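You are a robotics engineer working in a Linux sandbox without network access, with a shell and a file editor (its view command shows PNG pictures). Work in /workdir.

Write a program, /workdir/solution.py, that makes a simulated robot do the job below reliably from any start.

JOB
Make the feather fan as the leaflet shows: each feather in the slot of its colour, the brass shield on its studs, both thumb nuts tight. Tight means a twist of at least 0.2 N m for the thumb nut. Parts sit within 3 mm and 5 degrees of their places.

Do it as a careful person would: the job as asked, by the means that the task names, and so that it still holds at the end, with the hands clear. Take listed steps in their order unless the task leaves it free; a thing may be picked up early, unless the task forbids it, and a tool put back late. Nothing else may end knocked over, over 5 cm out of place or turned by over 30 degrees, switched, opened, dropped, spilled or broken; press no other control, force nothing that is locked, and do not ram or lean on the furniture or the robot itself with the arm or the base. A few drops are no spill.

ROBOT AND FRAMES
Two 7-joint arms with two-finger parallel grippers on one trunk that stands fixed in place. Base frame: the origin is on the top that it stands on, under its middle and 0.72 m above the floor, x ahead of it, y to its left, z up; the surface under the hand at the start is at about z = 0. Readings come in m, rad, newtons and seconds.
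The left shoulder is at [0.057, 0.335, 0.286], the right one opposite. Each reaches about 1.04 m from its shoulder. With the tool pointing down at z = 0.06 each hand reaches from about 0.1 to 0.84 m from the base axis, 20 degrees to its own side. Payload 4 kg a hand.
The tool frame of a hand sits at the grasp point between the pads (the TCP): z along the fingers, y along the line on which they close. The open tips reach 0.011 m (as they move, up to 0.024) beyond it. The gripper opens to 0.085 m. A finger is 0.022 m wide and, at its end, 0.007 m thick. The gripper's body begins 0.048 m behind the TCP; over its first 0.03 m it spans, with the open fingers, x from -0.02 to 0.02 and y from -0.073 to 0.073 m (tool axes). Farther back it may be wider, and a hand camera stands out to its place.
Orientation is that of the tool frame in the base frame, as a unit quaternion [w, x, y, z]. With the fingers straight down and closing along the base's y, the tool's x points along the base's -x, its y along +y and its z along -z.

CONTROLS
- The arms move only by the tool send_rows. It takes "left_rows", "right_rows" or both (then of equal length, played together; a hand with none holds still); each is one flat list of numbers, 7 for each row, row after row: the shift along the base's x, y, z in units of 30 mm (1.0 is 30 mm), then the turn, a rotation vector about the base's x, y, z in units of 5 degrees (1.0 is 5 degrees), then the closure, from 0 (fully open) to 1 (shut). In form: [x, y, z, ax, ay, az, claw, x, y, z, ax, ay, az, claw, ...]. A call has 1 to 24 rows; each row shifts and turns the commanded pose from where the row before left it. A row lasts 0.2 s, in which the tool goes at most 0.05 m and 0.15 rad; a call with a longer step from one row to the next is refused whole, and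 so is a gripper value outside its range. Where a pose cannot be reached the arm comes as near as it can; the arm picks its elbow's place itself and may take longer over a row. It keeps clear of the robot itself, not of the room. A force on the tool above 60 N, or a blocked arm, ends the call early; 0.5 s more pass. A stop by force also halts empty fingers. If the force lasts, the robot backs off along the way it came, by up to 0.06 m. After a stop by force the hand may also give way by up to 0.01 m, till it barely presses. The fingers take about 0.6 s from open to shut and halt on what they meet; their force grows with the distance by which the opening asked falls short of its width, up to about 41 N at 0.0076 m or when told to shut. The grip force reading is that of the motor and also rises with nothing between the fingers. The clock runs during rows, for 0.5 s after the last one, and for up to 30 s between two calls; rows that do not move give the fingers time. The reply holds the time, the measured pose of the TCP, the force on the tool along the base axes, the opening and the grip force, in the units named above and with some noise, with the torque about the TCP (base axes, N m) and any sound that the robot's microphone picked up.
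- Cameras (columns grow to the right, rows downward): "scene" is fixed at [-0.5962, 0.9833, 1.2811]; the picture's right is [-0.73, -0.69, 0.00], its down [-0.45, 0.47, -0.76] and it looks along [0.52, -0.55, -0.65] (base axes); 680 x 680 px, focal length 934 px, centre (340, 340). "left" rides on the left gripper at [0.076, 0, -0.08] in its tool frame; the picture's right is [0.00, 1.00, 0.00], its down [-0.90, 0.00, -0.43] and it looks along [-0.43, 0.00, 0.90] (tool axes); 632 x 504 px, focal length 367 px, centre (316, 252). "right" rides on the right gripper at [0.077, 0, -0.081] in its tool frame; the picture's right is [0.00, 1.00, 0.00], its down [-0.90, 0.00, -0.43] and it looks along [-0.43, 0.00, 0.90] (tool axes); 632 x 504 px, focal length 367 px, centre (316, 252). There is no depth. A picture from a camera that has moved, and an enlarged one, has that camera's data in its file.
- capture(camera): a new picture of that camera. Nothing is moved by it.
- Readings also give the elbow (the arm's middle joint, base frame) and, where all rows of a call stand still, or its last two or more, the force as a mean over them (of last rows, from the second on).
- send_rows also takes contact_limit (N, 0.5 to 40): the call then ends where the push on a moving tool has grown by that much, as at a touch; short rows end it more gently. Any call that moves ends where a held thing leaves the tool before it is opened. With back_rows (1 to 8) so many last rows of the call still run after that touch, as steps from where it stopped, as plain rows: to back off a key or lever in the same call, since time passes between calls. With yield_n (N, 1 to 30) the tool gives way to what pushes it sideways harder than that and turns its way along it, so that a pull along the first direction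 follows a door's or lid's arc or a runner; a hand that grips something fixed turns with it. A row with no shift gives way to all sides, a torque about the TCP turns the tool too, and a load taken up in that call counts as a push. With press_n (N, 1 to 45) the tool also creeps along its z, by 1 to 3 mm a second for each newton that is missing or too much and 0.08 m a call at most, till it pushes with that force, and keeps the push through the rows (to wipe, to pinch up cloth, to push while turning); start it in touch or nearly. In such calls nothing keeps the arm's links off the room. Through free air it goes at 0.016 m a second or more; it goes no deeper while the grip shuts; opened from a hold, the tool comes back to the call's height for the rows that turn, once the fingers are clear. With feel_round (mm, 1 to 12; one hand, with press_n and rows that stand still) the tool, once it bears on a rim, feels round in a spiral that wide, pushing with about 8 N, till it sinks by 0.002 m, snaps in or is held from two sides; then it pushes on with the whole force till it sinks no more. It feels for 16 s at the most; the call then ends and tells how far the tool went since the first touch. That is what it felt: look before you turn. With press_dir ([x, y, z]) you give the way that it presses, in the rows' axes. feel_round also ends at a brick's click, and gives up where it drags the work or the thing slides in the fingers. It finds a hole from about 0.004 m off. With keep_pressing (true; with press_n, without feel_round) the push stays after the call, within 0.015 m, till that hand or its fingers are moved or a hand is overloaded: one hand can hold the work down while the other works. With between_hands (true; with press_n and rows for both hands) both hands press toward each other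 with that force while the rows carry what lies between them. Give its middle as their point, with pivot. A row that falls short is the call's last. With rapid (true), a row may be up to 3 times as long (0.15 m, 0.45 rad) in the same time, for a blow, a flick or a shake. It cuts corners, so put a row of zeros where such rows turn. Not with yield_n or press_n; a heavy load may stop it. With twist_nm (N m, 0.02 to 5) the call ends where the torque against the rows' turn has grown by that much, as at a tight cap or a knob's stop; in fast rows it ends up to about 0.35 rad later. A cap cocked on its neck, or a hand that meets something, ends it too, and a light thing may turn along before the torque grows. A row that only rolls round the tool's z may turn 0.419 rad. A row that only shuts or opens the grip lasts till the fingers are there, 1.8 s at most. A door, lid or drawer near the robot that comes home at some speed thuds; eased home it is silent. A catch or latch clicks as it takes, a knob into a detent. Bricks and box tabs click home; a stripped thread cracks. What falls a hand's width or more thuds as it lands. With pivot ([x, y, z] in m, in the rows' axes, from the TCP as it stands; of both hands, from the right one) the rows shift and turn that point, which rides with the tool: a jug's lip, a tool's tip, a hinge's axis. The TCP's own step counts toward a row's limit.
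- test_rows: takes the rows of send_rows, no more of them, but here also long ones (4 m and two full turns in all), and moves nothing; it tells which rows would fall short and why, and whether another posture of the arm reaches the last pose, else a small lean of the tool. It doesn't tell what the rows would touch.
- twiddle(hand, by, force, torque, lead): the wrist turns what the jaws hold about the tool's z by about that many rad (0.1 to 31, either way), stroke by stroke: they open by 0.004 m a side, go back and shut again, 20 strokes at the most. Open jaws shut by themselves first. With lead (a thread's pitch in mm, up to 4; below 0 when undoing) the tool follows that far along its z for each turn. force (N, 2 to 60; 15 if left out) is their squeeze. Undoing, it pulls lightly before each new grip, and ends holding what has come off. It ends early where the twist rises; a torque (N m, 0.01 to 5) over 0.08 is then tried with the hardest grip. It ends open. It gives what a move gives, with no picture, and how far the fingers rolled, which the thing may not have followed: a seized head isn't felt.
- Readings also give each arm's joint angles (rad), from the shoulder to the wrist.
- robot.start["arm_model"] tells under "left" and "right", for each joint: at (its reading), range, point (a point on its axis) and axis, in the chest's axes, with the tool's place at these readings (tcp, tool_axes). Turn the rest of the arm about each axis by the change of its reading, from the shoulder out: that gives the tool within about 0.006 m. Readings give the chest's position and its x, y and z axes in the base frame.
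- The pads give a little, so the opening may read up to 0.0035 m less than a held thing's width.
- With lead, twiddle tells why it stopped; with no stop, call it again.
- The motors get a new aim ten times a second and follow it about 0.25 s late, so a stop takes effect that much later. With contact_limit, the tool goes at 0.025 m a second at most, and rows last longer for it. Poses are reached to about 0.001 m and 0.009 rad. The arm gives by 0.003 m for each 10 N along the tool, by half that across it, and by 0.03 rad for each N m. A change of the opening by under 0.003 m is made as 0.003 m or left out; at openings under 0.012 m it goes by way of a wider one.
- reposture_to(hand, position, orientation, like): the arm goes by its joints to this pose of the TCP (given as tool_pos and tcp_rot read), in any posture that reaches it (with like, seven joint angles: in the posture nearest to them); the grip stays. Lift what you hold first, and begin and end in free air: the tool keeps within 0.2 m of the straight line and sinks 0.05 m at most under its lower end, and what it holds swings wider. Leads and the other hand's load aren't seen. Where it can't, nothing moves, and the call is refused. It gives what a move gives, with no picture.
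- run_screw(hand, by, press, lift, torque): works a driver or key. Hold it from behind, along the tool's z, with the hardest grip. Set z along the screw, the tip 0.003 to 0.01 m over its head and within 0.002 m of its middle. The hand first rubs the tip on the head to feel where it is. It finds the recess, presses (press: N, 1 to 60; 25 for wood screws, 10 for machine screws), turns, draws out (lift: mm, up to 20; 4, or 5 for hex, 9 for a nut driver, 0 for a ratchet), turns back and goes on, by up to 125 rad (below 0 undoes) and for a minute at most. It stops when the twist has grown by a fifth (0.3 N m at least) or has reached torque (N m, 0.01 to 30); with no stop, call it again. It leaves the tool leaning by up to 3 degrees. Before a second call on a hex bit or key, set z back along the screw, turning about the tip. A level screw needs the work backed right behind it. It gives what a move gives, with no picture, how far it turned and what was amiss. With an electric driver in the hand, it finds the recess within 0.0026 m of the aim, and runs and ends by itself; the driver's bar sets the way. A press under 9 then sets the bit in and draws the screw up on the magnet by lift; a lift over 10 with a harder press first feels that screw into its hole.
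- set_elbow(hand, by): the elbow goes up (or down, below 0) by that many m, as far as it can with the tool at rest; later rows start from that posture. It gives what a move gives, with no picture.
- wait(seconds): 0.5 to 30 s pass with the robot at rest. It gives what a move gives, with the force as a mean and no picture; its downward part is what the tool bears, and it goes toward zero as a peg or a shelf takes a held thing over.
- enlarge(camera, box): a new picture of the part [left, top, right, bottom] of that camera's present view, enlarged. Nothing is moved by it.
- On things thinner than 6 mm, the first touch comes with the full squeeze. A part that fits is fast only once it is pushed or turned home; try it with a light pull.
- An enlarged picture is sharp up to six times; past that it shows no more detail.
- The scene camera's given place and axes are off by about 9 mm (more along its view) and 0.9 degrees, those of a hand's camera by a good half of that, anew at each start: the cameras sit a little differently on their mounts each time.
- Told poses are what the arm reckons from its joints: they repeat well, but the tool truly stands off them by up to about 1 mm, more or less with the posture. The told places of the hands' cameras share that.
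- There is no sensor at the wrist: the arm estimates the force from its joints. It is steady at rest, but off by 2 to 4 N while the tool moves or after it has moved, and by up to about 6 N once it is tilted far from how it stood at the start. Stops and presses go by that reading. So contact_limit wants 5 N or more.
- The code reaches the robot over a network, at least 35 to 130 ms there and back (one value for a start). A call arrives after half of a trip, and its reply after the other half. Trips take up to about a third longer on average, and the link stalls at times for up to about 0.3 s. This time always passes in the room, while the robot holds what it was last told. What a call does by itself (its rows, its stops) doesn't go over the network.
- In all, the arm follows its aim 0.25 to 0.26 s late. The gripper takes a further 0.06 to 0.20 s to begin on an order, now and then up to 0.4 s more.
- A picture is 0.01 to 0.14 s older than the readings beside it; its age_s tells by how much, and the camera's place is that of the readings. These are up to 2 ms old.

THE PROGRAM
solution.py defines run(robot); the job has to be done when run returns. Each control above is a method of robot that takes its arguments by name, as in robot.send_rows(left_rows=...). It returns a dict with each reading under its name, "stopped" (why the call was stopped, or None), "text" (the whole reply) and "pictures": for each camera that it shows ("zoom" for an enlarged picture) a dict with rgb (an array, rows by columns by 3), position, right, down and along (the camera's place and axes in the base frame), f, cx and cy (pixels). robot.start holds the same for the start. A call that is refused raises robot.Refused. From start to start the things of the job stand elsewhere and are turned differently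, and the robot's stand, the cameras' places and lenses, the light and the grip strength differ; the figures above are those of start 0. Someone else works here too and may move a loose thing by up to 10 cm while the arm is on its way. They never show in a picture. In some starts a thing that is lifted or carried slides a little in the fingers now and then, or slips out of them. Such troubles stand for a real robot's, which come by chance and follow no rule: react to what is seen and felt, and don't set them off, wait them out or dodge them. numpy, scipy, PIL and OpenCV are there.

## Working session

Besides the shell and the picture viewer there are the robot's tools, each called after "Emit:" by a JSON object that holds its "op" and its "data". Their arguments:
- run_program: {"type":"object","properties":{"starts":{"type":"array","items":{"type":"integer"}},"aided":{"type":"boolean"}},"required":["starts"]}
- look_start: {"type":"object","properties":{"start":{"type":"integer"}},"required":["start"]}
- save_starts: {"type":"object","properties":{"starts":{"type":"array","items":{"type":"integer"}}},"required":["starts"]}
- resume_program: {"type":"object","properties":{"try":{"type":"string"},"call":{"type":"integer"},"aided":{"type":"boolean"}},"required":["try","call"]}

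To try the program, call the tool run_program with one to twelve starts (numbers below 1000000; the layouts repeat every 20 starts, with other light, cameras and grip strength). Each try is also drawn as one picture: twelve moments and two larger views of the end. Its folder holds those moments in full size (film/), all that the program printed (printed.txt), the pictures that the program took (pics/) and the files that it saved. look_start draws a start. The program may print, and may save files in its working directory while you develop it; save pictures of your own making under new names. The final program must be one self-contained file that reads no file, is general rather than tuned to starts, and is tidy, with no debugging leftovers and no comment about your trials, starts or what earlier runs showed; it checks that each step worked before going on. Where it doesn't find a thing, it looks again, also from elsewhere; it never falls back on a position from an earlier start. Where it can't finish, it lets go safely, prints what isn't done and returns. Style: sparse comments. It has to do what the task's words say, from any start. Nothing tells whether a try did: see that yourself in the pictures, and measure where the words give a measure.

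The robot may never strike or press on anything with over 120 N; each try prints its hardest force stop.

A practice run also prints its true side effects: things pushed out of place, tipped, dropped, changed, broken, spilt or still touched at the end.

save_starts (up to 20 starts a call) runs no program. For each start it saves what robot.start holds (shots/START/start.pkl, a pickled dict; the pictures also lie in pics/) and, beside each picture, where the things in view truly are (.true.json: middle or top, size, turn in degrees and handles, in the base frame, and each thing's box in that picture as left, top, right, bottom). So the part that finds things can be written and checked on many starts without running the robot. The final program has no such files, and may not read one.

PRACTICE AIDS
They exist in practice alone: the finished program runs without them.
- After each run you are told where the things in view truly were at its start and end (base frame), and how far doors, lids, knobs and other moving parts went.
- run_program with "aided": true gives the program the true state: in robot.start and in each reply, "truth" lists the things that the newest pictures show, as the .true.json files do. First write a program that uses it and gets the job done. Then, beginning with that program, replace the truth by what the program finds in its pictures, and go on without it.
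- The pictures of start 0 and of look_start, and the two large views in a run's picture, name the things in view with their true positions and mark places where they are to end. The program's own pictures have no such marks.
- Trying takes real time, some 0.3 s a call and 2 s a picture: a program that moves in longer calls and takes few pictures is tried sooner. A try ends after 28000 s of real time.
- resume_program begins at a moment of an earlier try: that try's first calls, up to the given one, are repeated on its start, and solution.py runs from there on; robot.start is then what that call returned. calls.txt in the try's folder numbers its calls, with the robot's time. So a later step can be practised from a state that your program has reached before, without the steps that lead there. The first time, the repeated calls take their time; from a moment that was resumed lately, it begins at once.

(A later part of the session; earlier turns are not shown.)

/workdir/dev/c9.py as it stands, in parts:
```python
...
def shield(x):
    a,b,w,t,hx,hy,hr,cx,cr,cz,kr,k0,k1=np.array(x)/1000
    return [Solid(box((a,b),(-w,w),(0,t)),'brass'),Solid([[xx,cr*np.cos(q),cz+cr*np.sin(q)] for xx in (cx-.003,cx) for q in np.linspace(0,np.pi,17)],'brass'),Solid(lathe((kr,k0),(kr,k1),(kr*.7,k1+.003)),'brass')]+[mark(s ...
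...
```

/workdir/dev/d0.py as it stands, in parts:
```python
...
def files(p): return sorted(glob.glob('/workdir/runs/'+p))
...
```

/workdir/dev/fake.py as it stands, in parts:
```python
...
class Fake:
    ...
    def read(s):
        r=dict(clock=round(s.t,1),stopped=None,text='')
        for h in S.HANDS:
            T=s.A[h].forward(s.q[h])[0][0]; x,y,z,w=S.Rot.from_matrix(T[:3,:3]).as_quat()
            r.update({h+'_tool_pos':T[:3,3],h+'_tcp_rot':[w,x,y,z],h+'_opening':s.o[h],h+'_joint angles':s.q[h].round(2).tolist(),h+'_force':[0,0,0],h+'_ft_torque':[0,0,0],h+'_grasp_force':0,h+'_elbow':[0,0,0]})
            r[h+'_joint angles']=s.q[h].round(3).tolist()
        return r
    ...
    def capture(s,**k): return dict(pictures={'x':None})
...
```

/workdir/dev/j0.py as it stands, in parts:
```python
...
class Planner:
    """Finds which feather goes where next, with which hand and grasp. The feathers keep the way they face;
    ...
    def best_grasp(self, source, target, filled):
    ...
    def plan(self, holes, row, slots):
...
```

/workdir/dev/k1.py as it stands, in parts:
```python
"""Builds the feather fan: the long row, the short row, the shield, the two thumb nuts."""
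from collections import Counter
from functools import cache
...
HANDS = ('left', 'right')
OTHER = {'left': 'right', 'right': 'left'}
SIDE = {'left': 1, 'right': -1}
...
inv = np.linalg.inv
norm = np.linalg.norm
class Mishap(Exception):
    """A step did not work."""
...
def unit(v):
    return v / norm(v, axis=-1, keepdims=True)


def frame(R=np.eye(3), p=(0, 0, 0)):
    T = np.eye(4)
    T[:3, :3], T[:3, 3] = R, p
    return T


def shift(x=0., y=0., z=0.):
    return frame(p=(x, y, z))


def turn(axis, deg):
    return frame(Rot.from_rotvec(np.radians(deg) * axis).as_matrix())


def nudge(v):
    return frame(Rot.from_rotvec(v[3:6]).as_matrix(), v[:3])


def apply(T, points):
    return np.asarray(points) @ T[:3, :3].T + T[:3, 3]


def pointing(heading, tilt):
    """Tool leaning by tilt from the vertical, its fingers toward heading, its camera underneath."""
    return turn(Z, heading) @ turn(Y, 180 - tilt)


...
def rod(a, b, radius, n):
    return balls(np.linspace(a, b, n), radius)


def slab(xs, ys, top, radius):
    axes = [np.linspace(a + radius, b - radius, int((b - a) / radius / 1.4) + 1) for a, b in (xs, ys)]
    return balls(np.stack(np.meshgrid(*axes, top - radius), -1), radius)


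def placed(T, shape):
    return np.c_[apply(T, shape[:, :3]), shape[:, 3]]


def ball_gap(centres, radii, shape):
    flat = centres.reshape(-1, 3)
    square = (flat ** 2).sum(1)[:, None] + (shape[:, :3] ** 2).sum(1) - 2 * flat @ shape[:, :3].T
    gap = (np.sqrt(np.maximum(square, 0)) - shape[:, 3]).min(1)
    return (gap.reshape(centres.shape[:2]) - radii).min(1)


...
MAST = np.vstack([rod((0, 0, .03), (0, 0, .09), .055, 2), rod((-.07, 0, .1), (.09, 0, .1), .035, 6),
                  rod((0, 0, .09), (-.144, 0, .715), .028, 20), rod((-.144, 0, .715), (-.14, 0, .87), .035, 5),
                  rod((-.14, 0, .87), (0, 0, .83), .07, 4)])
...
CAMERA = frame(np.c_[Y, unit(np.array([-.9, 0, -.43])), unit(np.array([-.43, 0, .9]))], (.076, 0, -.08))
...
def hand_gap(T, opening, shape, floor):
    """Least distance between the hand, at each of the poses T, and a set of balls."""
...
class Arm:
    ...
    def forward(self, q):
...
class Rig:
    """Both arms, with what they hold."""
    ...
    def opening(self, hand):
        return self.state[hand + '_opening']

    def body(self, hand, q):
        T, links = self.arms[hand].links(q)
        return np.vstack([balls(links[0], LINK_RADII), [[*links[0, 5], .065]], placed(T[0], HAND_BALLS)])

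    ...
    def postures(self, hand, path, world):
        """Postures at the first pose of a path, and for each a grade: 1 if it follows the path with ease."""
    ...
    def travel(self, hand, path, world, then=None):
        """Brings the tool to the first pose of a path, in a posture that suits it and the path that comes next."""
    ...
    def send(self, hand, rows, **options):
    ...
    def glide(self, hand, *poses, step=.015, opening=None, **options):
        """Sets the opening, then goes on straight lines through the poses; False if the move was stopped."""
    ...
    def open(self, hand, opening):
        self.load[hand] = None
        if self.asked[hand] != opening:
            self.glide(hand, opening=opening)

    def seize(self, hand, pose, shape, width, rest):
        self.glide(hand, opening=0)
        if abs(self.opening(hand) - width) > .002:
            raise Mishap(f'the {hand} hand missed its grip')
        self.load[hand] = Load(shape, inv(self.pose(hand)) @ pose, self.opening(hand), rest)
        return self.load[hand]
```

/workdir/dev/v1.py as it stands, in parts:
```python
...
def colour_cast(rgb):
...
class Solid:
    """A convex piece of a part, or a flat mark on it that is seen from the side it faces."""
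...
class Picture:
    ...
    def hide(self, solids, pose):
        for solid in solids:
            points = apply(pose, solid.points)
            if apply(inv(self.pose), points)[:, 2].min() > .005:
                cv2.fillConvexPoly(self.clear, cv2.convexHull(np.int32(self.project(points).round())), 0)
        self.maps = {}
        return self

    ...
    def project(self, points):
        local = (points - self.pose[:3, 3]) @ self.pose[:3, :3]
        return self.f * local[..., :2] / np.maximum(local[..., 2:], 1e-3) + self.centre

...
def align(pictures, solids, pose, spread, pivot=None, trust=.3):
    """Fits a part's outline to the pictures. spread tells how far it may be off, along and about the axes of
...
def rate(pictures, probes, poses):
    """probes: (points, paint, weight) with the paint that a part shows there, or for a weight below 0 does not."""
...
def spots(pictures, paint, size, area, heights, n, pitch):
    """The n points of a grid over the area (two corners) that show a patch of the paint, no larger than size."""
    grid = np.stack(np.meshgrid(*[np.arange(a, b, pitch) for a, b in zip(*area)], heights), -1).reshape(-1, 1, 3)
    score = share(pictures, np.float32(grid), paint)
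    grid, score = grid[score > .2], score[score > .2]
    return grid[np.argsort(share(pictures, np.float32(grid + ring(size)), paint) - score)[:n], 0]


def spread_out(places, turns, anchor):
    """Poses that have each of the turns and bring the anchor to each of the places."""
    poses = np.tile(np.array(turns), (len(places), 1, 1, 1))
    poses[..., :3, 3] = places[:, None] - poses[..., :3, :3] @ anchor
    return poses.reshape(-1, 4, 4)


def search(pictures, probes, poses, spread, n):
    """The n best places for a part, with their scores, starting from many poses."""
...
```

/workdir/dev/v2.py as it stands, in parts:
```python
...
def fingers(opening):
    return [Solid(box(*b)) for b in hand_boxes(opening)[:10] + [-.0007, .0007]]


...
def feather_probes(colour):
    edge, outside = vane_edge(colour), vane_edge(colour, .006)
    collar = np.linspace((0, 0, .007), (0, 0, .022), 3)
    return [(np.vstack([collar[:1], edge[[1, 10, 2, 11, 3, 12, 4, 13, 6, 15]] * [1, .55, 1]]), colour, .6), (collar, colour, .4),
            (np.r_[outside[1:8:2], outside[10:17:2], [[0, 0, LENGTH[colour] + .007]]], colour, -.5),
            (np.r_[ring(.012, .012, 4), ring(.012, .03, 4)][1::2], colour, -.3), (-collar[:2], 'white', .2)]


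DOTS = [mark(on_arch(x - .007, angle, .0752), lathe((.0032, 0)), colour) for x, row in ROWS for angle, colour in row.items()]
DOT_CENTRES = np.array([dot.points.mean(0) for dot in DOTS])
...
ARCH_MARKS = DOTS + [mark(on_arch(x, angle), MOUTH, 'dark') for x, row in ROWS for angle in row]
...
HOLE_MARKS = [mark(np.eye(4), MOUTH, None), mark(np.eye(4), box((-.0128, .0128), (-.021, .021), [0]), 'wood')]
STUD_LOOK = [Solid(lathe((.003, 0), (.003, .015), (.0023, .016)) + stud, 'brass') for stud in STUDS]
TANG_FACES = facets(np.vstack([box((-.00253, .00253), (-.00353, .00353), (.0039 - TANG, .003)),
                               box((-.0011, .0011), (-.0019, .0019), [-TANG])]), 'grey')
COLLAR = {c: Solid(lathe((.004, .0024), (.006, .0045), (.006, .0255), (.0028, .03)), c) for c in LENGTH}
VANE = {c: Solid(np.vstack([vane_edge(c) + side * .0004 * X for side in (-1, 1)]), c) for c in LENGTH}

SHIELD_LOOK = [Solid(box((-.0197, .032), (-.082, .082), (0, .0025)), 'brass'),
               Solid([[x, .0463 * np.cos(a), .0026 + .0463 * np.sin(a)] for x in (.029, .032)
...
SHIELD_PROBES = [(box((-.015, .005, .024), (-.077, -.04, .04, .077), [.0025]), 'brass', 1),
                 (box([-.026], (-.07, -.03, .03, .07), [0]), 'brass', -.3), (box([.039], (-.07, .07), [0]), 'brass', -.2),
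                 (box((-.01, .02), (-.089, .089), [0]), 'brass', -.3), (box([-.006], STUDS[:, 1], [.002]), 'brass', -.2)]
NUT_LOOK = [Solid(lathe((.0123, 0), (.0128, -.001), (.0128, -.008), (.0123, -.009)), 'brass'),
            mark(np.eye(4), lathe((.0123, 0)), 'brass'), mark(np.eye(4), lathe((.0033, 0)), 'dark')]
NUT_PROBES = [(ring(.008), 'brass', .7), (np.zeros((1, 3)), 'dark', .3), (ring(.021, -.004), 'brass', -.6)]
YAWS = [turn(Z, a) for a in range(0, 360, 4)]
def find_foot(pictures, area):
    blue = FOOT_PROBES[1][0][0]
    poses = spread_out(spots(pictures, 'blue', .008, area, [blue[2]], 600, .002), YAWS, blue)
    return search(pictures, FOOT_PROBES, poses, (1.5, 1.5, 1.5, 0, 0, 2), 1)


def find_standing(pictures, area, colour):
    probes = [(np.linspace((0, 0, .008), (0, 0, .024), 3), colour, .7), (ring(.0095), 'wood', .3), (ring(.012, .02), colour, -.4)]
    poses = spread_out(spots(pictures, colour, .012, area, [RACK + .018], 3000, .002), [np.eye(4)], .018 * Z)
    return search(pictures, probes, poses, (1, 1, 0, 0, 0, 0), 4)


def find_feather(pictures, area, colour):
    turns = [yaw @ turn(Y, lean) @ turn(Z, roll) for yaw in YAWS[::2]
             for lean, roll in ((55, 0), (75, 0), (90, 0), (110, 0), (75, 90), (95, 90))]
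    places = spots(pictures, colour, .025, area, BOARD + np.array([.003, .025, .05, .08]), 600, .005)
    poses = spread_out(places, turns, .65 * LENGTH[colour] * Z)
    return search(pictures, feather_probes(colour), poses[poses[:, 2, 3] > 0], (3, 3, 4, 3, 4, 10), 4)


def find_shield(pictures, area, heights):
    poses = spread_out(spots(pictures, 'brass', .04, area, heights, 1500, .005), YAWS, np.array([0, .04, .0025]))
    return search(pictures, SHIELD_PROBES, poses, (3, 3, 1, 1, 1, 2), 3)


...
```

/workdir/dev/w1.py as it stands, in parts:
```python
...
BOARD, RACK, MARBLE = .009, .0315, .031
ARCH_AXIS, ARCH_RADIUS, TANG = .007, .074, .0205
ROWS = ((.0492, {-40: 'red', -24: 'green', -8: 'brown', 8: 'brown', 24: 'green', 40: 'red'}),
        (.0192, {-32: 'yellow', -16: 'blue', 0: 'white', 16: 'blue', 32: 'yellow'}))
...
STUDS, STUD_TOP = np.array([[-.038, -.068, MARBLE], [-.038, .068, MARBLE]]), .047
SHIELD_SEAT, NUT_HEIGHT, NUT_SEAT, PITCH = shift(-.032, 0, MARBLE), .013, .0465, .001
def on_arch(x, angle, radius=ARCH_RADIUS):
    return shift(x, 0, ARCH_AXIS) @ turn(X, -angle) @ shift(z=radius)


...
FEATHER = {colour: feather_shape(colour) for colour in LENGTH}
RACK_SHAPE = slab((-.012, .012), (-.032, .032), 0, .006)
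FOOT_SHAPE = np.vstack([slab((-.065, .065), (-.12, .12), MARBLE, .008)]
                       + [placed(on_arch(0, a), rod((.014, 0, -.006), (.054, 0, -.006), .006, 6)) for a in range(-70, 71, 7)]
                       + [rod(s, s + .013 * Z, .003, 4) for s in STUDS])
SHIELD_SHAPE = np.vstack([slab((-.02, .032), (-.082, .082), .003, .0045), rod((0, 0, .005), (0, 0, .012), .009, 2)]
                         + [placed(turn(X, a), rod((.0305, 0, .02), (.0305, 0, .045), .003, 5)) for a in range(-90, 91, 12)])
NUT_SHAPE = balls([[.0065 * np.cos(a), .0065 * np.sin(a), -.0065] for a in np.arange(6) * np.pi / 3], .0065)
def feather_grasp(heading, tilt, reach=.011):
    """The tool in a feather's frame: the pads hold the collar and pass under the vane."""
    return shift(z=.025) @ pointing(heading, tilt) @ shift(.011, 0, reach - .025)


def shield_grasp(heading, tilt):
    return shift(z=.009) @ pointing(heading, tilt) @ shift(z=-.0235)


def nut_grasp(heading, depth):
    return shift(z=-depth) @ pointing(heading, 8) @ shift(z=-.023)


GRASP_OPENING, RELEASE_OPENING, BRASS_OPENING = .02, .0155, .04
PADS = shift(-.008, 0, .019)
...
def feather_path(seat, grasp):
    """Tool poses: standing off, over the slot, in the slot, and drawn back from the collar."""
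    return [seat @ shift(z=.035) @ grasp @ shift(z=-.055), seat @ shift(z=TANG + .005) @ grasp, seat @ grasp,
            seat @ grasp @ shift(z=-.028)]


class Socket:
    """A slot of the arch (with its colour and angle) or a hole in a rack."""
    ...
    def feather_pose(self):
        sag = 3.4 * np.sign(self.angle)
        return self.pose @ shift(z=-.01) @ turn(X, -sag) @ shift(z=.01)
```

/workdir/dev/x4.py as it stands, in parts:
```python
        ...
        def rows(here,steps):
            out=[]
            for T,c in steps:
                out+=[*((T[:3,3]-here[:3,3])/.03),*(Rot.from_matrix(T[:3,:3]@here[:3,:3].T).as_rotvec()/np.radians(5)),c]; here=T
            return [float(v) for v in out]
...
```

```bash
cd /workdir/dev; python - <<'E'
s=open('v2.py').read()
s=s[:s.index('def find_shield')]+'''def find_shield(pictures, area):
    places = spots(pictures, 'brass', .04, area, BOARD + np.array([.0025, .0105, .025]), 2000, .006)
    return search(pictures, SHIELD_PROBES, spread_out(places, YAWS, np.array([0, .04, .0025])), (3, 3, 2, 2, 2, 2), 2)


def find_nuts(pictures, area):
    places = spots(pictures, 'brass', .022, area, NUT_HEIGHT + np.array([0, BOARD, MARBLE]), 6000, .0025)
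    return search(pictures, NUT_PROBES, spread_out(places, [np.eye(4)], .008 * X), (1, 1, 1, 0, 0, 0), 4)


Brass = namedtuple('Brass', 'name shape look find width rest')
SHIELD = Brass('shield', SHIELD_SHAPE, SHIELD_LOOK, find_shield, .018, shift(z=.001))
NUT = Brass('thumb nut', NUT_SHAPE, NUT_LOOK, find_nuts, .0254, shift(z=NUT_HEIGHT + .001))


def viewpoint(target, heading, tilt, distance):
    return shift(*target) @ pointing(heading, tilt) @ frame(CAMERA[:3, :3]) @ shift(z=-distance) @ inv(CAMERA)


def around(point, reach):
    return point[:2] - reach, point[:2] + reach


class Cameras:
    """The hands' cameras; mount is how far each truly sits off its told place."""

    def __init__(self, rig):
        self.rig, self.mount, self.cast = rig, dict.fromkeys(HANDS, np.eye(4)), {}

    def take(self, hand, at, size, masks=10):
        robot, tool = self.rig.robot, self.rig.pose(hand)
        lens = robot.start['pictures'][hand]
        whole, local = np.array(lens['rgb'].shape[1::-1]), apply(inv(tool @ CAMERA @ self.mount[hand]), at)
        half = whole / 2 * max(lens['f'] * size / abs(local[2]) / whole[0], 1 / 6)
        if half[0] < .45 * whole[0]:
            middle = np.clip(lens['f'] * local[:2] / local[2] + [lens['cx'], lens['cy']], half, whole - half)
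            reply = robot.enlarge(camera=hand, box=np.r_[middle - half, middle + half].astype(int).tolist())
        else:
            reply = robot.capture(camera=hand)
        data, = reply['pictures'].values()
        if hand not in self.cast:
            self.cast[hand] = colour_cast(data['rgb'])
        return Picture(data, hand, self.mount[hand], self.cast[hand]).hide(fingers(self.rig.opening(hand))[:masks], tool)

    def calibrate(self, hand, sightings, foot):
        """Fits the camera's mount and the foot's place to pictures of the coloured dots from several sides."""
        moved = lambda v: foot @ nudge([*v[6:8], 0, 0, 0, v[8]])

        def errors(v):
            for picture, _ in sightings:
                picture.pose = picture.told @ nudge(v)
            off = [(picture.project(apply(moved(v), DOT_CENTRES)) - dots) / picture.f for picture, dots in sightings]
            return np.r_[250 * np.ravel(off), 30 * v[:3], 20 * v[3:6]]

        best = least_squares(errors, np.zeros(9), x_scale=.01)
        if len(sightings) < 3 or best.fun.std() > .5:
            raise Mishap(f'the {hand} camera has no good views of the foot')
        self.mount[hand] = nudge(best.x)
        return moved(best.x)
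'''
open('v2.py','w').write(s)
s=open('k1.py').read()
s=s.replace("from collections import Counter","from collections import Counter, namedtuple")
open('k1.py','w').write(s)
E
cat > j1.py <<'E'


# ---- the job

WORKPLACE = np.array([[.1, -.55], [.55, .55]])
OVERVIEWS = [(np.array([.33, y, 0]), .15) for y in (-.27, .27)]
PARKING = {hand: shift(.34, .52 * SIDE[hand], .34) @ pointing(-90 * SIDE[hand], 25) for hand in HANDS}
TRIAL_OFFSETS = .001 * np.array([(0, 0), (0, 0), (0, 0), (-2, 0), (2, 0), (0, -2), (0, 2), (-4, 0), (4, 0)])


def level(T, height):
    return shift(*T[:2, 3], height) @ turn(Z, np.degrees(np.arctan2(T[1, 0], T[0, 0])))


class Job:
    def __init__(self, robot):
        self.rig = Rig(robot)
        self.cameras = Cameras(self.rig)
        self.rows = [[Socket(on_arch(x, angle), colour, angle) for angle, colour in row.items()] for x, row in ROWS]
        self.slots, self.holes = sum(self.rows, []), []
        self.foot, self.surveyed = np.eye(4), False
        self.loose, self.fitted = {SHIELD.name: [], NUT.name: []}, []
        self.hand = self.bound_for = self.stud = self.last_place = None
        self.parked = {}
        for hand in HANDS:
            q, grade = self.rig.postures(hand, [PARKING[hand]], self.fixed())
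            elbow = self.rig.arms[hand].forward(q)[1][:, 3, 2]
            self.parked[hand] = q[np.argmax(3 * grade + 2 * elbow - .1 * np.abs(q[:, [0, 2]]).sum(1))]

    # -- room to move

    def fixed(self):
        """All but the feathers. A ramp stands for whatever lies beyond the parts, a slab for what is not yet seen."""
        far = max(s.pose[0, 3] for s in self.holes + self.slots) + .15 if self.surveyed else WORKPLACE[1, 0]
        ramp = [rod((far + .17 * t, -.6, .265 * t), (far + .17 * t, .6, .265 * t), .025, 36) for t in np.linspace(0, 1, 10)]
        if not self.surveyed:
            return np.vstack([MAST, slab((.2, far), WORKPLACE[:, 1], .19, .04)] + ramp)
        parts = [(self.foot, FOOT_SHAPE)] + [(hole.pose, RACK_SHAPE) for hole in self.holes]
        parts += [(T, kind.shape) for kind in (SHIELD, NUT) for T in self.loose[kind.name]]
        parts += [(T, kind.shape) for kind, T in self.fitted]
        return np.vstack([MAST] + ramp + [placed(T, shape) for T, shape in parts])

    def standing(self):
        return [s for s in self.holes + self.slots if s.holds]

    def world(self):
        return np.vstack([self.fixed()] + [placed(s.feather_pose(), FEATHER[s.holds]) for s in self.standing()])

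    def grade(self, hand, path, opening, world, floor=BOARD):
        """1 if the hand can follow the path with room to spare, 0 if not at all."""
        bodies = {h: self.rig.body(h, self.parked[h]) for h in HANDS}
        near = np.vstack([world] + [body[:6] for body in bodies.values()])
        room = (hand_gap(path, opening, near, floor).min() + .002) / .004
        if room <= 0:
            return 0
        large = np.vstack([world[world[:, 3] > .02], bodies[OTHER[hand]]])
        return min(room, self.rig.postures(hand, path, large)[1].max(initial=0))

    def park(self, hand):
        if norm(self.rig.pose(hand) - PARKING[hand]) > .05:
            self.rig.travel(hand, [PARKING[hand]], self.world())

    def go(self, hand, path, opening=None, then=None):
        self.park(OTHER[hand])
        self.hand = hand
        if opening:
            self.rig.open(hand, opening)
        self.rig.travel(hand, path, self.world(), then)

    # -- looking

    def look(self, hand, at, size):
        picture = self.cameras.take(hand, at, size)
        for socket in self.standing():
            picture.hide([COLLAR[socket.holds], VANE[socket.holds]], socket.feather_pose())
        return picture

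    def views(self, hand, places, size):
        for target, *view in places:
            try:
                self.go(hand, [viewpoint(target, *view)])
            except Mishap:
                continue
            yield self.look(hand, target, size)

    def look_over(self, centre, reach):
        """Pictures of the table round a point, from above and aslant."""
        places = [(centre + side * reach * Y, 0, -22, .36) for side in (-1, 1)]
        places += [(centre, heading, 0, .38) for heading in (0, -60, 60, -120, 120)]
        return list(islice(self.views(HANDS[int(centre[1] < 0)], places, 1), 3))

    def searches(self):
        """Pictures from ever other places, beginning where the last part was handled."""
        first = [] if self.last_place is None else [(np.r_[np.clip(self.last_place[:2], *WORKPLACE), 0], .08)]
        for centre, reach in first + OVERVIEWS:
            pictures = self.look_over(centre, reach)
            if pictures:
                yield pictures, around(centre, .2 + reach)

    def sight_dots(self, picture, area):
        fits = [align([picture], DOTS, T, (1.5, 1.5, 4, 1, 1, 1), T @ shift(*DOT_CENTRES.mean(0)))
                for score, T in find_foot([picture], area) if score > .4]
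        return fits[0] if fits else (None, 0)

    def move_foot(self, pose):
        for slot in self.slots:
            slot.pose = pose @ inv(self.foot) @ slot.pose
        self.foot = pose

    def follow_foot(self):
        centre = self.foot[:3, 3]
        for picture in islice(self.views(HANDS[int(centre[1] > 0)], [(centre, h, 0, .38) for h in (0, -45, 45)], .45), 1):
            pose, seen = self.sight_dots(picture, around(centre, .2))
            if seen > .35 and norm(apply(pose, DOT_CENTRES) - apply(self.foot, DOT_CENTRES), axis=1).max() > .005:
                self.move_foot(level(pose, 0))

    def survey(self):
        self.holes = []
        pictures = [picture for centre, reach in OVERVIEWS for picture in self.look_over(centre, reach)]
        foot, seen = max([self.sight_dots(picture, WORKPLACE) for picture in pictures] + [(None, 0)], key=lambda fit: fit[1])
        if seen < .3:
            raise Mishap('the foot is not in sight')
        self.move_foot(level(foot, 0))
        for hand in HANDS:
            top, sightings = apply(self.foot, DOT_CENTRES.mean(0)), []
            places = [(top, *view, .27) for view in ((0, -22), (0, 12), (-50, 0), (50, 0), (-90, 0), (90, 0))]
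            for picture in self.views(hand, places, .22):
                pose, seen = self.sight_dots(picture, around(top, .08))
                if seen > .3:
                    sightings.append((picture, picture.project(apply(pose, DOT_CENTRES))))
                if len(sightings) == 4:
                    break
            self.move_foot(self.cameras.calibrate(hand, sightings, self.foot))
        for picture in pictures:
            picture.pose = picture.told @ self.cameras.mount[picture.hand]
        for colour, n in Counter(slot.colour for slot in self.slots).items():
            self.holes += [Socket(T, holds=colour) for score, T in find_standing(pictures, WORKPLACE, colour)[:n] if score > .66]
        if len(self.holes) < len(self.slots) / 2:
            raise Mishap('the racks are not in sight')
        places = np.array([hole.pose[:3, 3] for hole in self.holes])
        steps = places[np.argsort(norm(places[:, None] - places, axis=2))[:, 1]] - places
        across = np.median(steps * np.sign(steps @ self.foot[:3, 1])[:, None], 0)
        for hole in self.holes:
            hole.pose = hole.pose @ turn(Z, np.degrees(np.arctan2(-across[0], across[1])))
        for kind in (SHIELD, NUT):
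            self.seek(kind, pictures, WORKPLACE)
        self.surveyed = True

    def refit(self, picture, look, spread, guesses=(np.eye(4),)):
        """Corrects where the hand's load sits between the fingers."""
        load, tool = self.rig.load[picture.hand], self.rig.pose(picture.hand)
        fits = [align([picture], look, tool @ load.pose @ guess, spread, tool @ PADS) for guess in guesses]
        pose, seen = max(fits, key=lambda fit: fit[1])
        load.pose = inv(tool) @ pose
        return seen

    def held(self, hand):
        return self.rig.pose(hand) @ self.rig.load[hand].pose

    # -- feathers

    def fill(self, row):
        while missing := Counter(slot.colour for slot in self.slots) - Counter(s.holds for s in self.standing()):
            self.recover(next(iter(missing)))
        for source, target, hand, grasp in Planner(self.rig, self.fixed(), self.parked).plan(self.holes, row, self.slots):
            self.transfer(source, target, hand, feather_grasp(*grasp))

    def transfer(self, source, target, hand, grasp):
        colour, (off, over, home, back) = source.holds, feather_path(source.pose, grasp)
        self.go(hand, [off, back, home, over], GRASP_OPENING, feather_path(target.pose, grasp))
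        source.holds, self.bound_for = None, target
        pose = self.sight_collar(hand, colour, source.pose, (1, 1, 4) if source.colour else (3, 3, .5))
        if not source.colour:
            source.pose = level(pose, RACK)
        self.draw(hand, colour, pose, grasp)
        self.deliver(hand, colour, target, grasp)

    def sight_collar(self, hand, colour, pose, spread):
        picture = self.look(hand, apply(pose, .015 * Z), .09)
        pose, seen = align([picture], [COLLAR[colour]], pose, (*spread, 0, 0, 0))
        if seen < .3:
            raise Mishap(f'the {colour} feather is not where it should be')
        return pose

    def seize_feather(self, hand, colour, pose):
        x, y, _ = pose[:3, :3].T @ self.rig.pose(hand)[:3, 2]
        rest = shift(-.06, 0, .004) @ turn(Y, 75) @ shift(z=TANG) @ turn(Z, -np.degrees(np.arctan2(y, x)))
        self.rig.seize(hand, pose, FEATHER[colour], .0117, rest)

    def draw(self, hand, colour, pose, grasp):
        rig, (off, _, home, back) = self.rig, feather_path(pose, grasp)
        rig.open(hand, GRASP_OPENING)
        rig.glide(hand, back, home, step=.01)
        self.seize_feather(hand, colour, pose)
        try:
            rig.glide(hand, pose @ shift(z=.035) @ grasp, step=.008)
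        except Mishap:
            rig.load[hand] = None
            rig.glide(hand, home, step=.003, contact_limit=6)
            raise
        rig.glide(hand, off, step=.012)

    def deliver(self, hand, colour, socket, grasp):
        rig = self.rig
        self.go(hand, feather_path(socket.pose, grasp))
        for _ in range(3):
            try:
                seat = self.insert(hand, colour, socket)
            except Mishap:
                rig.glide(hand, shift(*.05 * socket.pose[:3, 2]) @ rig.pose(hand), step=.008)
                raise
            rig.open(hand, RELEASE_OPENING)
            rig.glide(hand, rig.pose(hand) @ shift(z=-.028), feather_path(seat, grasp)[0], step=.008)
            pose = self.sight_collar(hand, colour, Socket(seat, angle=socket.angle).feather_pose(), (.7, .7, 4))
            if (inv(seat) @ pose)[2, 3] < .002:
                socket.holds = colour
                return
            self.draw(hand, colour, pose, grasp)
        raise Mishap(f'the {colour} feather does not stay down')

    def insert(self, hand, colour, socket):
        rig, load, seat = self.rig, self.rig.load[hand], socket.pose
        look, play = TANG_FACES + 2 * [COLLAR[colour]], (1.5, .8, 1.5, .5, 3, .5)
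        close_up = lambda: self.cameras.take(hand, apply(self.held(hand), -.003 * Z), .075, masks=2)
        height = lambda: (inv(seat) @ self.held(hand))[2, 3]
        picture, before = close_up(), load.pose
        if self.refit(picture, look, play) < .4:
            load.pose = before
            self.refit(picture, look, play, [shift(z=-slide) @ turn(Z, spin) for slide in (0, .005, .01) for spin in (0, -15, 15)])
        for x, y in TRIAL_OFFSETS:
            tool = lambda u: seat @ shift(x, y, u) @ inv(load.pose)
            rig.glide(hand, tool(TANG + .006), step=.012)
            self.refit(close_up(), look, play)
            seat = self.sight_socket(hand, colour, socket)
            rig.glide(hand, tool(TANG + .003))
            if rig.glide(hand, tool(TANG - .006), step=.0012, contact_limit=6):
                for push in (7, 18):
                    rig.glide(hand, tool(-.003), step=.003, contact_limit=push)
                    if height() < .002:
                        return seat
            else:
                # The tip rests on the wood, which fixes the one direction that the camera can't judge.
                pose = shift(*(TANG - .0005 - height()) * seat[:3, 2]) @ self.held(hand)
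                across = unit(np.cross(rig.pose(hand)[:3, 1], seat[:3, 2]))
                tip = frame(np.c_[across, np.cross(seat[:3, 2], across), seat[:3, 2]], apply(pose, -TANG * Z))
                load.pose = inv(rig.pose(hand)) @ align([close_up()], look, pose, (3, .8, .6, .5, 4, .7), tip)[0]
            rig.glide(hand, shift(*(TANG + .005 - height()) * seat[:3, 2]) @ rig.pose(hand), step=.008)
        raise Mishap(f'the {colour} feather does not go in')

    def sight_socket(self, hand, colour, socket):
        picture = self.look(hand, socket.pose[:3, 3], .11)
        picture.hide(TANG_FACES + [COLLAR[colour], VANE[colour]], self.held(hand))
        marks, pose = (ARCH_MARKS, self.foot) if socket.colour else (HOLE_MARKS, socket.pose)
        fit, seen = align([picture], marks, pose, (1.3, 1.3, .6, 0, 0, 0))
        if seen < .15:
            raise Mishap('the slot is not where it was')
        return fit @ inv(pose) @ socket.pose

    def recover(self, colour):
        """Finds a feather that is in none of the known places, and gets it into a hole or its slot."""
        for pictures, area in self.searches():
            empty = [s for s in self.holes + self.slots if not s.holds and s.colour in (None, colour)]
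            for _, T in find_standing(pictures, area, colour):
                if all(norm(T[:3, 3] - hole.pose[:3, 3]) > .03 for hole in self.holes):
                    empty.append(Socket(frame(self.holes[0].pose[:3, :3], T[:3, 3])))
            upright = rate(pictures, feather_probes(colour), [socket.feather_pose() for socket in empty])
            lying = [(score, T) for score, T in find_feather(pictures, area, colour) if score > .5]
            if upright.max() > max([.45] + [score - .15 for score, _ in lying]):
                return self.adopt(empty[upright.argmax()], colour)
            for _, pose in lying[:2]:
                pose, seen = self.examine(colour, pose)
                if seen > .3:
                    return self.pick_up(colour, pose)
        raise Mishap(f'a {colour} feather is not to be found')

    def adopt(self, socket, colour):
        socket.holds = colour
        if socket.colour:
            filled = {s: s.holds for s in self.standing()}
            way = Planner(self.rig, self.fixed(), self.parked).best_grasp(socket, socket, filled)[1]
            if way:
                self.transfer(socket, socket, way[0], feather_grasp(*way[1]))
        elif socket not in self.holes:
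            self.holes.append(socket)

    def examine(self, colour, pose):
        middle = apply(pose, .05 * Z)
        places = [(middle, *view, .32) for view in ((0, -22), (-60, 5), (60, 5), (0, 10), (-120, 0), (120, 0))]
        pictures = list(islice(self.views(HANDS[int(middle[1] < 0)], places, .3), 3))
        if len(pictures) < 2:
            return pose, 0
        pose = search(pictures, feather_probes(colour), pose[None], (3, 3, 4, 3, 4, 15), 1)[0][1]
        for spread in ((3, 3, 3, 3, 3, 12), (1.5, 1.5, 1.5, 1.5, 1.5, 6)):
            pose, seen = align(pictures, feather_look(colour), pose, spread, pose @ shift(z=.03))
        return pose, seen

    def pick_up(self, colour, pose):
        """Takes a lying feather to an empty socket or, if no grasp serves for both, to a better place to lie."""
        rig, world = self.rig, self.world()
        floor = BOARD if apply(pose, .015 * Z)[2] > BOARD + .002 else 0
        sockets = [hole for hole in self.holes if not hole.holds]
        sockets += [s for s in [self.bound_for] if s and s.colour == colour and not s.holds]
        approach = lambda T: [shift(z=.06) @ T @ shift(z=-.04), T @ shift(z=-.025), T]
        ways = []
        for tilt, heading, hand in product((30, 38, 45, 60, 90), range(0, 360, 15), HANDS):
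            grasp = feather_grasp(heading, tilt, .005 / np.sin(np.radians(tilt)))
            if (pose @ grasp)[2, 2] < -.3 and (grade := self.grade(hand, approach(pose @ grasp), .018, world, floor)) > .1:
                ways.append((.3 * grade, hand, grasp, None, np.eye(4)))
                for socket, flip in product(sockets if tilt <= 45 else (), (np.eye(4), turn(Z, 180))):
                    both = min(grade, self.grade(hand, feather_path(socket.pose, flip @ grasp), RELEASE_OPENING, world))
                    ways.append((both + .3 * grade - .2 * bool(socket.colour), hand, grasp, socket, flip))
                    if both == grade:
                        break
        if not ways:
            raise Mishap(f'the {colour} feather lies out of reach')
        _, hand, grasp, socket, flip = max(ways, key=lambda way: way[0] + .05 * rig.random.random())
        self.go(hand, approach(pose @ grasp), GRASP_OPENING)
        picture = self.look(hand, apply(pose, .02 * Z), .12)
        pose, _ = align([picture], feather_look(colour), pose, (1.5, 1.5, 1.5, 1, 1, 2), pose @ shift(z=.03))
        off, near, home = approach(pose @ grasp)
        rig.glide(hand, near, step=.01)
        if not rig.glide(hand, home, step=.002, contact_limit=5):
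            rig.glide(hand, shift(z=.001) @ rig.pose(hand))
        self.seize_feather(hand, colour, pose @ inv(flip))
        rig.glide(hand, shift(z=.07) @ rig.pose(hand), step=.008)
        if socket:
            self.deliver(hand, colour, socket, flip @ grasp)
        else:
            self.let_go()

    # -- shield and nuts

    def seek(self, kind, pictures, area):
        for score, pose in kind.find(pictures, area):
            known = [(other, T) for other in (SHIELD, NUT) for T in self.loose[other.name]]
            known += [(other, T) for other, T in self.fitted if other is kind]
            gaps = [ball_gap(pose[None, None, :3, 3], 0, placed(T, other.shape))[0] for other, T in known]
            if score > .76 and min(gaps, default=1) > .008:
                pose, seen = align(pictures, kind.look, pose, (2, 2, 2, 1, 1, 1))
                if seen > .3:
                    self.loose[kind.name].append(level(pose, pose[2, 3]) if kind is NUT else pose)

    def fetch(self, kind, grasps, placing):
        """Picks up a loose part with the hand and grasp that also suit the path placing(grasp)."""
        rig, known = self.rig, self.loose[kind.name]
        for pictures, area in () if known else self.searches():
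            self.seek(kind, pictures, area)
            if known:
                break
        if not known:
            raise Mishap(f'a {kind.name} is not to be found')
        pose, world = known[0], self.world()
        inward = .06 * (self.foot[:2, 3] - pose[:2, 3]) / max(norm(self.foot[:2, 3] - pose[:2, 3]), .2)
        approach = lambda T: [shift(*inward, .09) @ T, shift(z=.03) @ T, T]
        floor = min(BOARD, (pose @ inv(kind.rest))[2, 3] + .002)
        ways = []
        for hand, grasp in product(HANDS, grasps):
            grade = self.grade(hand, approach(pose @ grasp), BRASS_OPENING, world, floor)
            ways.append((grade and min(grade, self.grade(hand, placing(grasp), BRASS_OPENING, world)), hand, grasp))
        grade, hand, grasp = max(ways, key=lambda way: round(way[0], 1))
        if not grade:
            raise Mishap(f'the {kind.name} lies out of reach')
        self.go(hand, approach(pose @ grasp), .06, placing(grasp))
        known.pop(0)
        for leg, spread in ((1, (3, 3, 1.5, 1, 1, 2)), (2, (1.5, 1.5, 1, .5, .5, 1))):
            picture = self.look(hand, pose[:3, 3], .08 + 2 * np.abs(kind.shape[:, 1]).max())
            pose, seen = align([picture], kind.look, pose, spread)
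            if seen < .3:
                self.last_place = pose[:3, 3]
                raise Mishap(f'the {kind.name} is not where it was')
            if leg == 1:
                rig.glide(hand, approach(pose @ grasp)[1])
        rig.glide(hand, pose @ grasp, step=.005, opening=BRASS_OPENING, contact_limit=8)
        rig.seize(hand, pose, kind.shape, kind.width, kind.rest)
        rig.glide(hand, *approach(pose @ grasp)[1::-1], step=.01)
        return hand, grasp

    def sight_studs(self, picture, kind, studs):
        picture.hide(kind.look, self.held(picture.hand))
        foot, seen = align([picture], studs, self.foot, (1.2, 1.2, .3, 0, 0, .3))
        return foot if seen > .25 else self.foot

    def feel_round(self, hand):
        self.rig.send(hand, [np.zeros(6)] * 2, press_n=8, feel_round=4, press_dir=[0, 0, -1])

    def fit_shield(self):
        rig, seat = self.rig, self.foot @ SHIELD_SEAT
        placing = lambda grasp: [shift(z=z) @ seat @ grasp for z in (.06, .02, 0)]
        grasps = [shield_grasp(heading, tilt) for tilt in (8, 0, 16) for heading in (-15, 15, -30, 30, -45, 45, -75, 75)]
        hand, grasp = self.fetch(SHIELD, grasps, placing)
        self.go(hand, placing(grasp))
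        load = rig.load[hand]
        for x, y in TRIAL_OFFSETS[1:7] / 2:
            tool = lambda z: seat @ shift(x, y, z) @ inv(load.pose)
            picture = self.look(hand, self.held(hand)[:3, 3], 1)
            for spread in ((2, .7, 2, 2, 5, 5), (1, .5, 1, 1, 2, 1)):
                self.refit(picture, SHIELD_LOOK, spread)
            seat = self.sight_studs(picture, SHIELD, STUD_LOOK) @ SHIELD_SEAT
            rig.glide(hand, tool(.022), step=.01)
            self.refit(self.look(hand, self.held(hand)[:3, 3], 1), SHIELD_LOOK, (1, .5, 1, 1, 2, 1))
            rig.glide(hand, tool(.02))
            if not rig.glide(hand, tool(.011), step=.001, contact_limit=6):
                self.feel_round(hand)
            if self.held(hand)[2, 3] < STUD_TOP - .003:
                rig.glide(hand, shift(z=MARBLE - .002 - self.held(hand)[2, 3]) @ rig.pose(hand), step=.002, contact_limit=7)
            if self.held(hand)[2, 3] < MARBLE + .004:
                break
            rig.glide(hand, shift(z=MARBLE + .06 - self.held(hand)[2, 3]) @ rig.pose(hand), step=.008)
        else:
            raise Mishap('the shield does not go onto its studs')
        rig.open(hand, BRASS_OPENING)
        rig.glide(hand, shift(z=.05) @ rig.pose(hand), step=.01)
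        pose, seen = align([self.look(hand, seat[:3, 3], 1)], SHIELD_LOOK, seat, (1, 1, 2.5, 1.5, 1.5, .7))
        if seen < .3 or norm(apply(pose, SHIELD_SHAPE[:, :3]) - apply(seat, SHIELD_SHAPE[:, :3]), axis=1).mean() > .003:
            raise Mishap('the shield does not lie flat on the foot')
        self.fitted.append((SHIELD, seat))

    def stroke(self, axis):
        """Tool poses: standing off a stud, then the start, the middle and the end of one turning stroke."""
        poses = [level(axis, NUT_SEAT + .001) @ nut_grasp(heading, .0075) for heading in (40, 0, -40)]
        return [shift(-.01, 0, .045) @ poses[0]] + poses

    def sight_nut(self, hand, axis):
        """How far the nut on this stud still stands above the shield."""
        picture = self.look(hand, apply(level(axis, NUT_SEAT), [0, 0, 0]), .07)
        fits = [align([picture], NUT_LOOK, level(axis, NUT_SEAT + gap), (.5, .5, 2, 0, 0, 0)) for gap in (0, .003, .006)]
        pose, seen = max(fits, key=lambda fit: fit[1])
        if seen < .25:
            raise Mishap('the thumb nut is not on its stud')
        return pose[2, 3] - NUT_SEAT

    def start_nut(self, n):
        rig, axis = self.rig, self.foot @ shift(*STUDS[n])
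        grasps = [nut_grasp(heading, .009) for heading in (30, -30, 60, -60, 0, 90, -90, 135, -135, 180)]
        hand, _ = self.fetch(NUT, grasps, lambda grasp: self.stroke(axis))
        load = rig.load[hand]
        self.go(hand, self.stroke(axis))
        for x, y in TRIAL_OFFSETS[1:7]:
            picture = self.look(hand, self.held(hand)[:3, 3] - .015 * Z, .1)
            self.refit(picture, NUT_LOOK, (2, .5, 2, .5, 4, 0))
            axis = self.sight_studs(picture, NUT, STUD_LOOK[n:n + 1]) @ shift(*STUDS[n])
            top = shift(x, y) @ level(axis, STUD_TOP + NUT_HEIGHT + .003) @ nut_grasp(40, .009)
            nut = self.held(hand)
            upright = frame(Rot.from_rotvec(np.cross(nut[:3, 2], Z)).as_matrix() @ nut[:3, :3], top[:3, 3] * 0)
            upright[:3, 3] = apply(shift(x, y) @ level(axis, STUD_TOP + NUT_HEIGHT + .003), [0, 0, 0])
            rig.glide(hand, upright @ inv(load.pose), step=.01)
            self.feel_round(hand)
            if self.held(hand)[2, 3] < STUD_TOP + NUT_HEIGHT - .004:
                break
            rig.glide(hand, self.stroke(axis)[0], step=.008)
        else:
            raise Mishap('the thumb nut does not go onto its stud')
        axis = frame(self.foot[:3, :3], self.held(hand)[:3, 3])
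        rig.open(hand, .034)
        rig.glide(hand, shift(z=.015) @ rig.pose(hand), self.stroke(axis)[0], step=.01)
        if self.sight_nut(hand, axis) > .0095:
            raise Mishap('the thumb nut stays on top of its stud')
        self.fitted.append((NUT, level(axis, NUT_SEAT + .006)))
        self.stud = hand, axis

    def tighten(self):
        rig, (hand, axis) = self.rig, self.stud
        off, *stroke = path = self.stroke(axis)
        stops, before = 0, 1
        for _ in range(9):
            self.go(hand, path, .034)
            gap = self.sight_nut(hand, axis)
            if gap < .002 and (stops > 1 or gap > before - .0004):
                return
            stops, before = 0, gap
            rig.glide(hand, shift(z=.015) @ stroke[0], stroke[0], step=.01)
            for _ in range(8):
                stops = 0 if rig.glide(hand, *stroke[1:], opening=0, twist_nm=.45) else stops + 1
                rig.glide(hand, stroke[0], opening=.034)
                if stops > 1:
                    break
            rig.glide(hand, shift(z=.015) @ stroke[0], off, step=.01)
        raise Mishap('the thumb nut does not come down tight')

    # -- when a step goes wrong

    def let_go(self):
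        """Sets down what the working hand holds, and draws the hand back."""
        rig, hand = self.rig, self.hand
        if hand is None:
            return
        load = rig.load[hand]
        if load and load.width > .001:
            self.set_down(hand, load)
        self.last_place = rig.pose(hand)[:3, 3]
        rig.open(hand, max(rig.opening(hand) + .006, RELEASE_OPENING))
        if self.last_place[2] < .2:
            back = rig.pose(hand) @ shift(z=-.03)
            rig.glide(hand, back, shift(z=.03) @ back, step=.006, contact_limit=10)
        self.hand = None

    def set_down(self, hand, load):
        world = self.world()
        poses = np.array([shift(*self.foot[:2, 3] + (x, y), BOARD) @ turn(Z, yaw) @ load.rest
                          for yaw, x, y in product((180, 135, 225, 90, 270, 0), np.arange(-.06, .1, .04), np.arange(-.36, .37, .04))])
        lying = (load.shape[::3, :3] @ poses[:, :3, :3].transpose(0, 2, 1) + poses[:, None, :3, 3]) * [1, 1, 0] + .02 * Z
        room = np.array([min(ball_gap(points[None], 0, world)[0], .05) for points in lying]) - np.linspace(0, .02, len(poses))
        for pose in poses[np.argsort(-room - .004 * self.rig.random.random(len(room)))[:80]]:
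            path = [shift(z=z) @ pose @ inv(load.pose) for z in (.08, 0)]
            if self.grade(hand, path, load.width + .006, world) > .6:
                self.go(hand, path)
                self.rig.glide(hand, path[1], step=.004, contact_limit=6)
                return
        raise Mishap('there is no room to set the part down')

    def persist(self, step, *arguments):
        for attempt in range(6):
            try:
                if attempt:
                    self.let_go()
                    if self.surveyed:
                        self.follow_foot()
                step(*arguments)
                return True
            except (Mishap, self.rig.robot.Refused) as mishap:
                print(mishap)
        return False

    def withdraw(self):
        self.let_go()
        for hand in HANDS:
            self.park(hand)


def run(robot):
    job = Job(robot)
    steps = [('finding the parts', job.survey),
             ('the long feathers', job.fill, job.rows[0]),
             ('the short feathers', job.fill, job.rows[1]),
             ('the shield', job.fit_shield),
             ('putting on the first thumb nut', job.start_nut, 0),
             ('tightening the first thumb nut', job.tighten),
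             ('putting on the second thumb nut', job.start_nut, 1),
             ('tightening the second thumb nut', job.tighten)]
    while steps and job.persist(*steps[0][1:]):
        steps.pop(0)
    job.persist(job.withdraw)
    print('Not done: ' + ', '.join(step[0] for step in steps) if steps else 'The fan is finished.')
E
python - <<'E'
s=open('/workdir/dev/v2.py').read()
s=s.replace('''SHIELD_LOOK = [Solid(box((-.0197''','''
def feather_look(colour):
    return TANG_FACES + [COLLAR[colour], COLLAR[colour], VANE[colour]]


SHIELD_LOOK = [Solid(box((-.0197''')
open('/workdir/dev/v2.py','w').write(s)
s=open('/workdir/dev/j1.py').read()
s=s.replace('''            top = shift(x, y) @ level(axis, STUD_TOP + NUT_HEIGHT + .003) @ nut_grasp(40, .009)
            nut = self.held(hand)
            upright = frame(Rot.from_rotvec(np.cross(nut[:3, 2], Z)).as_matrix() @ nut[:3, :3], top[:3, 3] * 0)
            upright[:3, 3] = apply(shift(x, y) @ level(axis, STUD_TOP + NUT_HEIGHT + .003), [0, 0, 0])
            rig.glide(hand, upright @ inv(load.pose), step=.01)
''','''            above = frame(self.held(hand)[:3, :3], axis[:3, 3] + (x, y, 0))
            rig.glide(hand, level(above, STUD_TOP + NUT_HEIGHT + .003) @ inv(load.pose), step=.01)
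''')
s=s.replace("apply(level(axis, NUT_SEAT), [0, 0, 0])","level(axis, NUT_SEAT)[:3, 3]")
s=s.replace('''        for leg, spread in ((1, (3, 3, 1.5, 1, 1, 2)), (2, (1.5, 1.5, 1, .5, .5, 1))):
            picture = self.look(hand, pose[:3, 3], .08 + 2 * np.abs(kind.shape[:, 1]).max())
            pose, seen = align([picture], kind.look, pose, spread)
            if seen < .3:
                self.last_place = pose[:3, 3]
                raise Mishap(f'the {kind.name} is not where it was')
            if leg == 1:
                rig.glide(hand, approach(pose @ grasp)[1])
        rig.glide(hand, pose @ grasp, step=.005, opening=BRASS_OPENING, contact_limit=8)
''','''        for leg, spread in ((1, (3, 3, 1, .5, .5, 2)), (2, (1.5, 1.5, .7, .5, .5, 1))):
            picture = self.look(hand, pose[:3, 3], .08 + 2 * np.abs(kind.shape[:, 1]).max())
            pose, seen = align([picture], kind.look, pose, spread)
            if seen < .3:
                raise Mishap(f'the {kind.name} is not where it was')
            rig.open(hand, (.06, BRASS_OPENING)[leg - 1])
            rig.glide(hand, approach(pose @ grasp)[leg], step=.005, contact_limit=10)
''')
open('/workdir/dev/j1.py','w').write(s)
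E
```

```text
(no output)
```

```bash
cd /workdir; ls runs/016_start14 | grep -v shot_; ls runs/016_start14/film | head -30; ls runs/016_start14/pics | head -8; head -c 600 runs/016_start14/calls.txt; ls; cd dev; python - <<'E'
from d0 import *
s=load(files('016_start14/shot_151*')[0]); print([t for t in s['truth'] if 'nut' in t['name'] or 'shield' in t['name'] or 'white' in t['name']])
E
```

```text
calls.txt
film
film.png
pics
printed.txt
solution.py
00_0s.png
01_54s.png
02_100s.png
03_163s.png
04_229s.png
05_356s.png
06_496s.png
07_699s.png
08_819s.png
09_1009s.png
10_1183s.png
11_1376s.png
000_left.json
000_left.png
000_right.json
000_right.png
000_scene.json
000_scene.png
003_right.json
003_right.png
1 5.9 s reposture_to
2 6.0 s capture
3 8.4 s reposture_to
4 8.6 s capture
5 11.4 s reposture_to
6 11.5 s enlarge
7 14.2 s reposture_to
8 16.3 s reposture_to
9 16.4 s enlarge
10 19.6 s reposture_to
11 19.8 s enlarge
12 30.0 s reposture_to
13 33.4 s reposture_to
14 33.5 s capture
15 35.4 s reposture_to
16 35.5 s capture
17 39.5 s reposture_to
18 39.6 s enlarge
19 43.0 s reposture_to
20 43.1 s enlarge
21 48.9 s reposture_to
22 49.0 s enlarge
23 53.9 s reposture_to
24 54.0 s enlarge
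25 64.5 s send_rows
26 67.9 s reposture_to
27 70.0 s reposture_to
28 70.1 s enlarge
29 72.5 s send_rows
30 73.7 s seNOTES.md
dev
pics
runs
shots
solution.py
start0
[{'name': 'white feather', 'centre': [0.324, -0.1, 0.014], 'size': [0.034, 0.012, 0.13], 'yaw': -165.0, 'tilt': 93, 'foot_top_z': [0.004, 0.024]}, {'name': 'brass shield', 'centre': [0.285, 0.084, 0.057], 'size': [0.164, 0.052, 0.053], 'yaw': -90.0, 'tilt': 0, 'foot_top_z': [0.031, 0.084]}, {'name': 'thumb nut', 'centre': [0.272, 0.016, 0.04], 'size': [0.026, 0.025, 0.013], 'yaw': -90.0, 'tilt': 0, 'foot_top_z': [0.034, 0.047]}, {'name': 'thumb nut', 'centre': [0.272, 0.152, 0.04], 'size': [0.026, 0.025, 0.013], 'yaw': -149.0, 'tilt': 0, 'foot_top_z': [0.034, 0.047]}]
```

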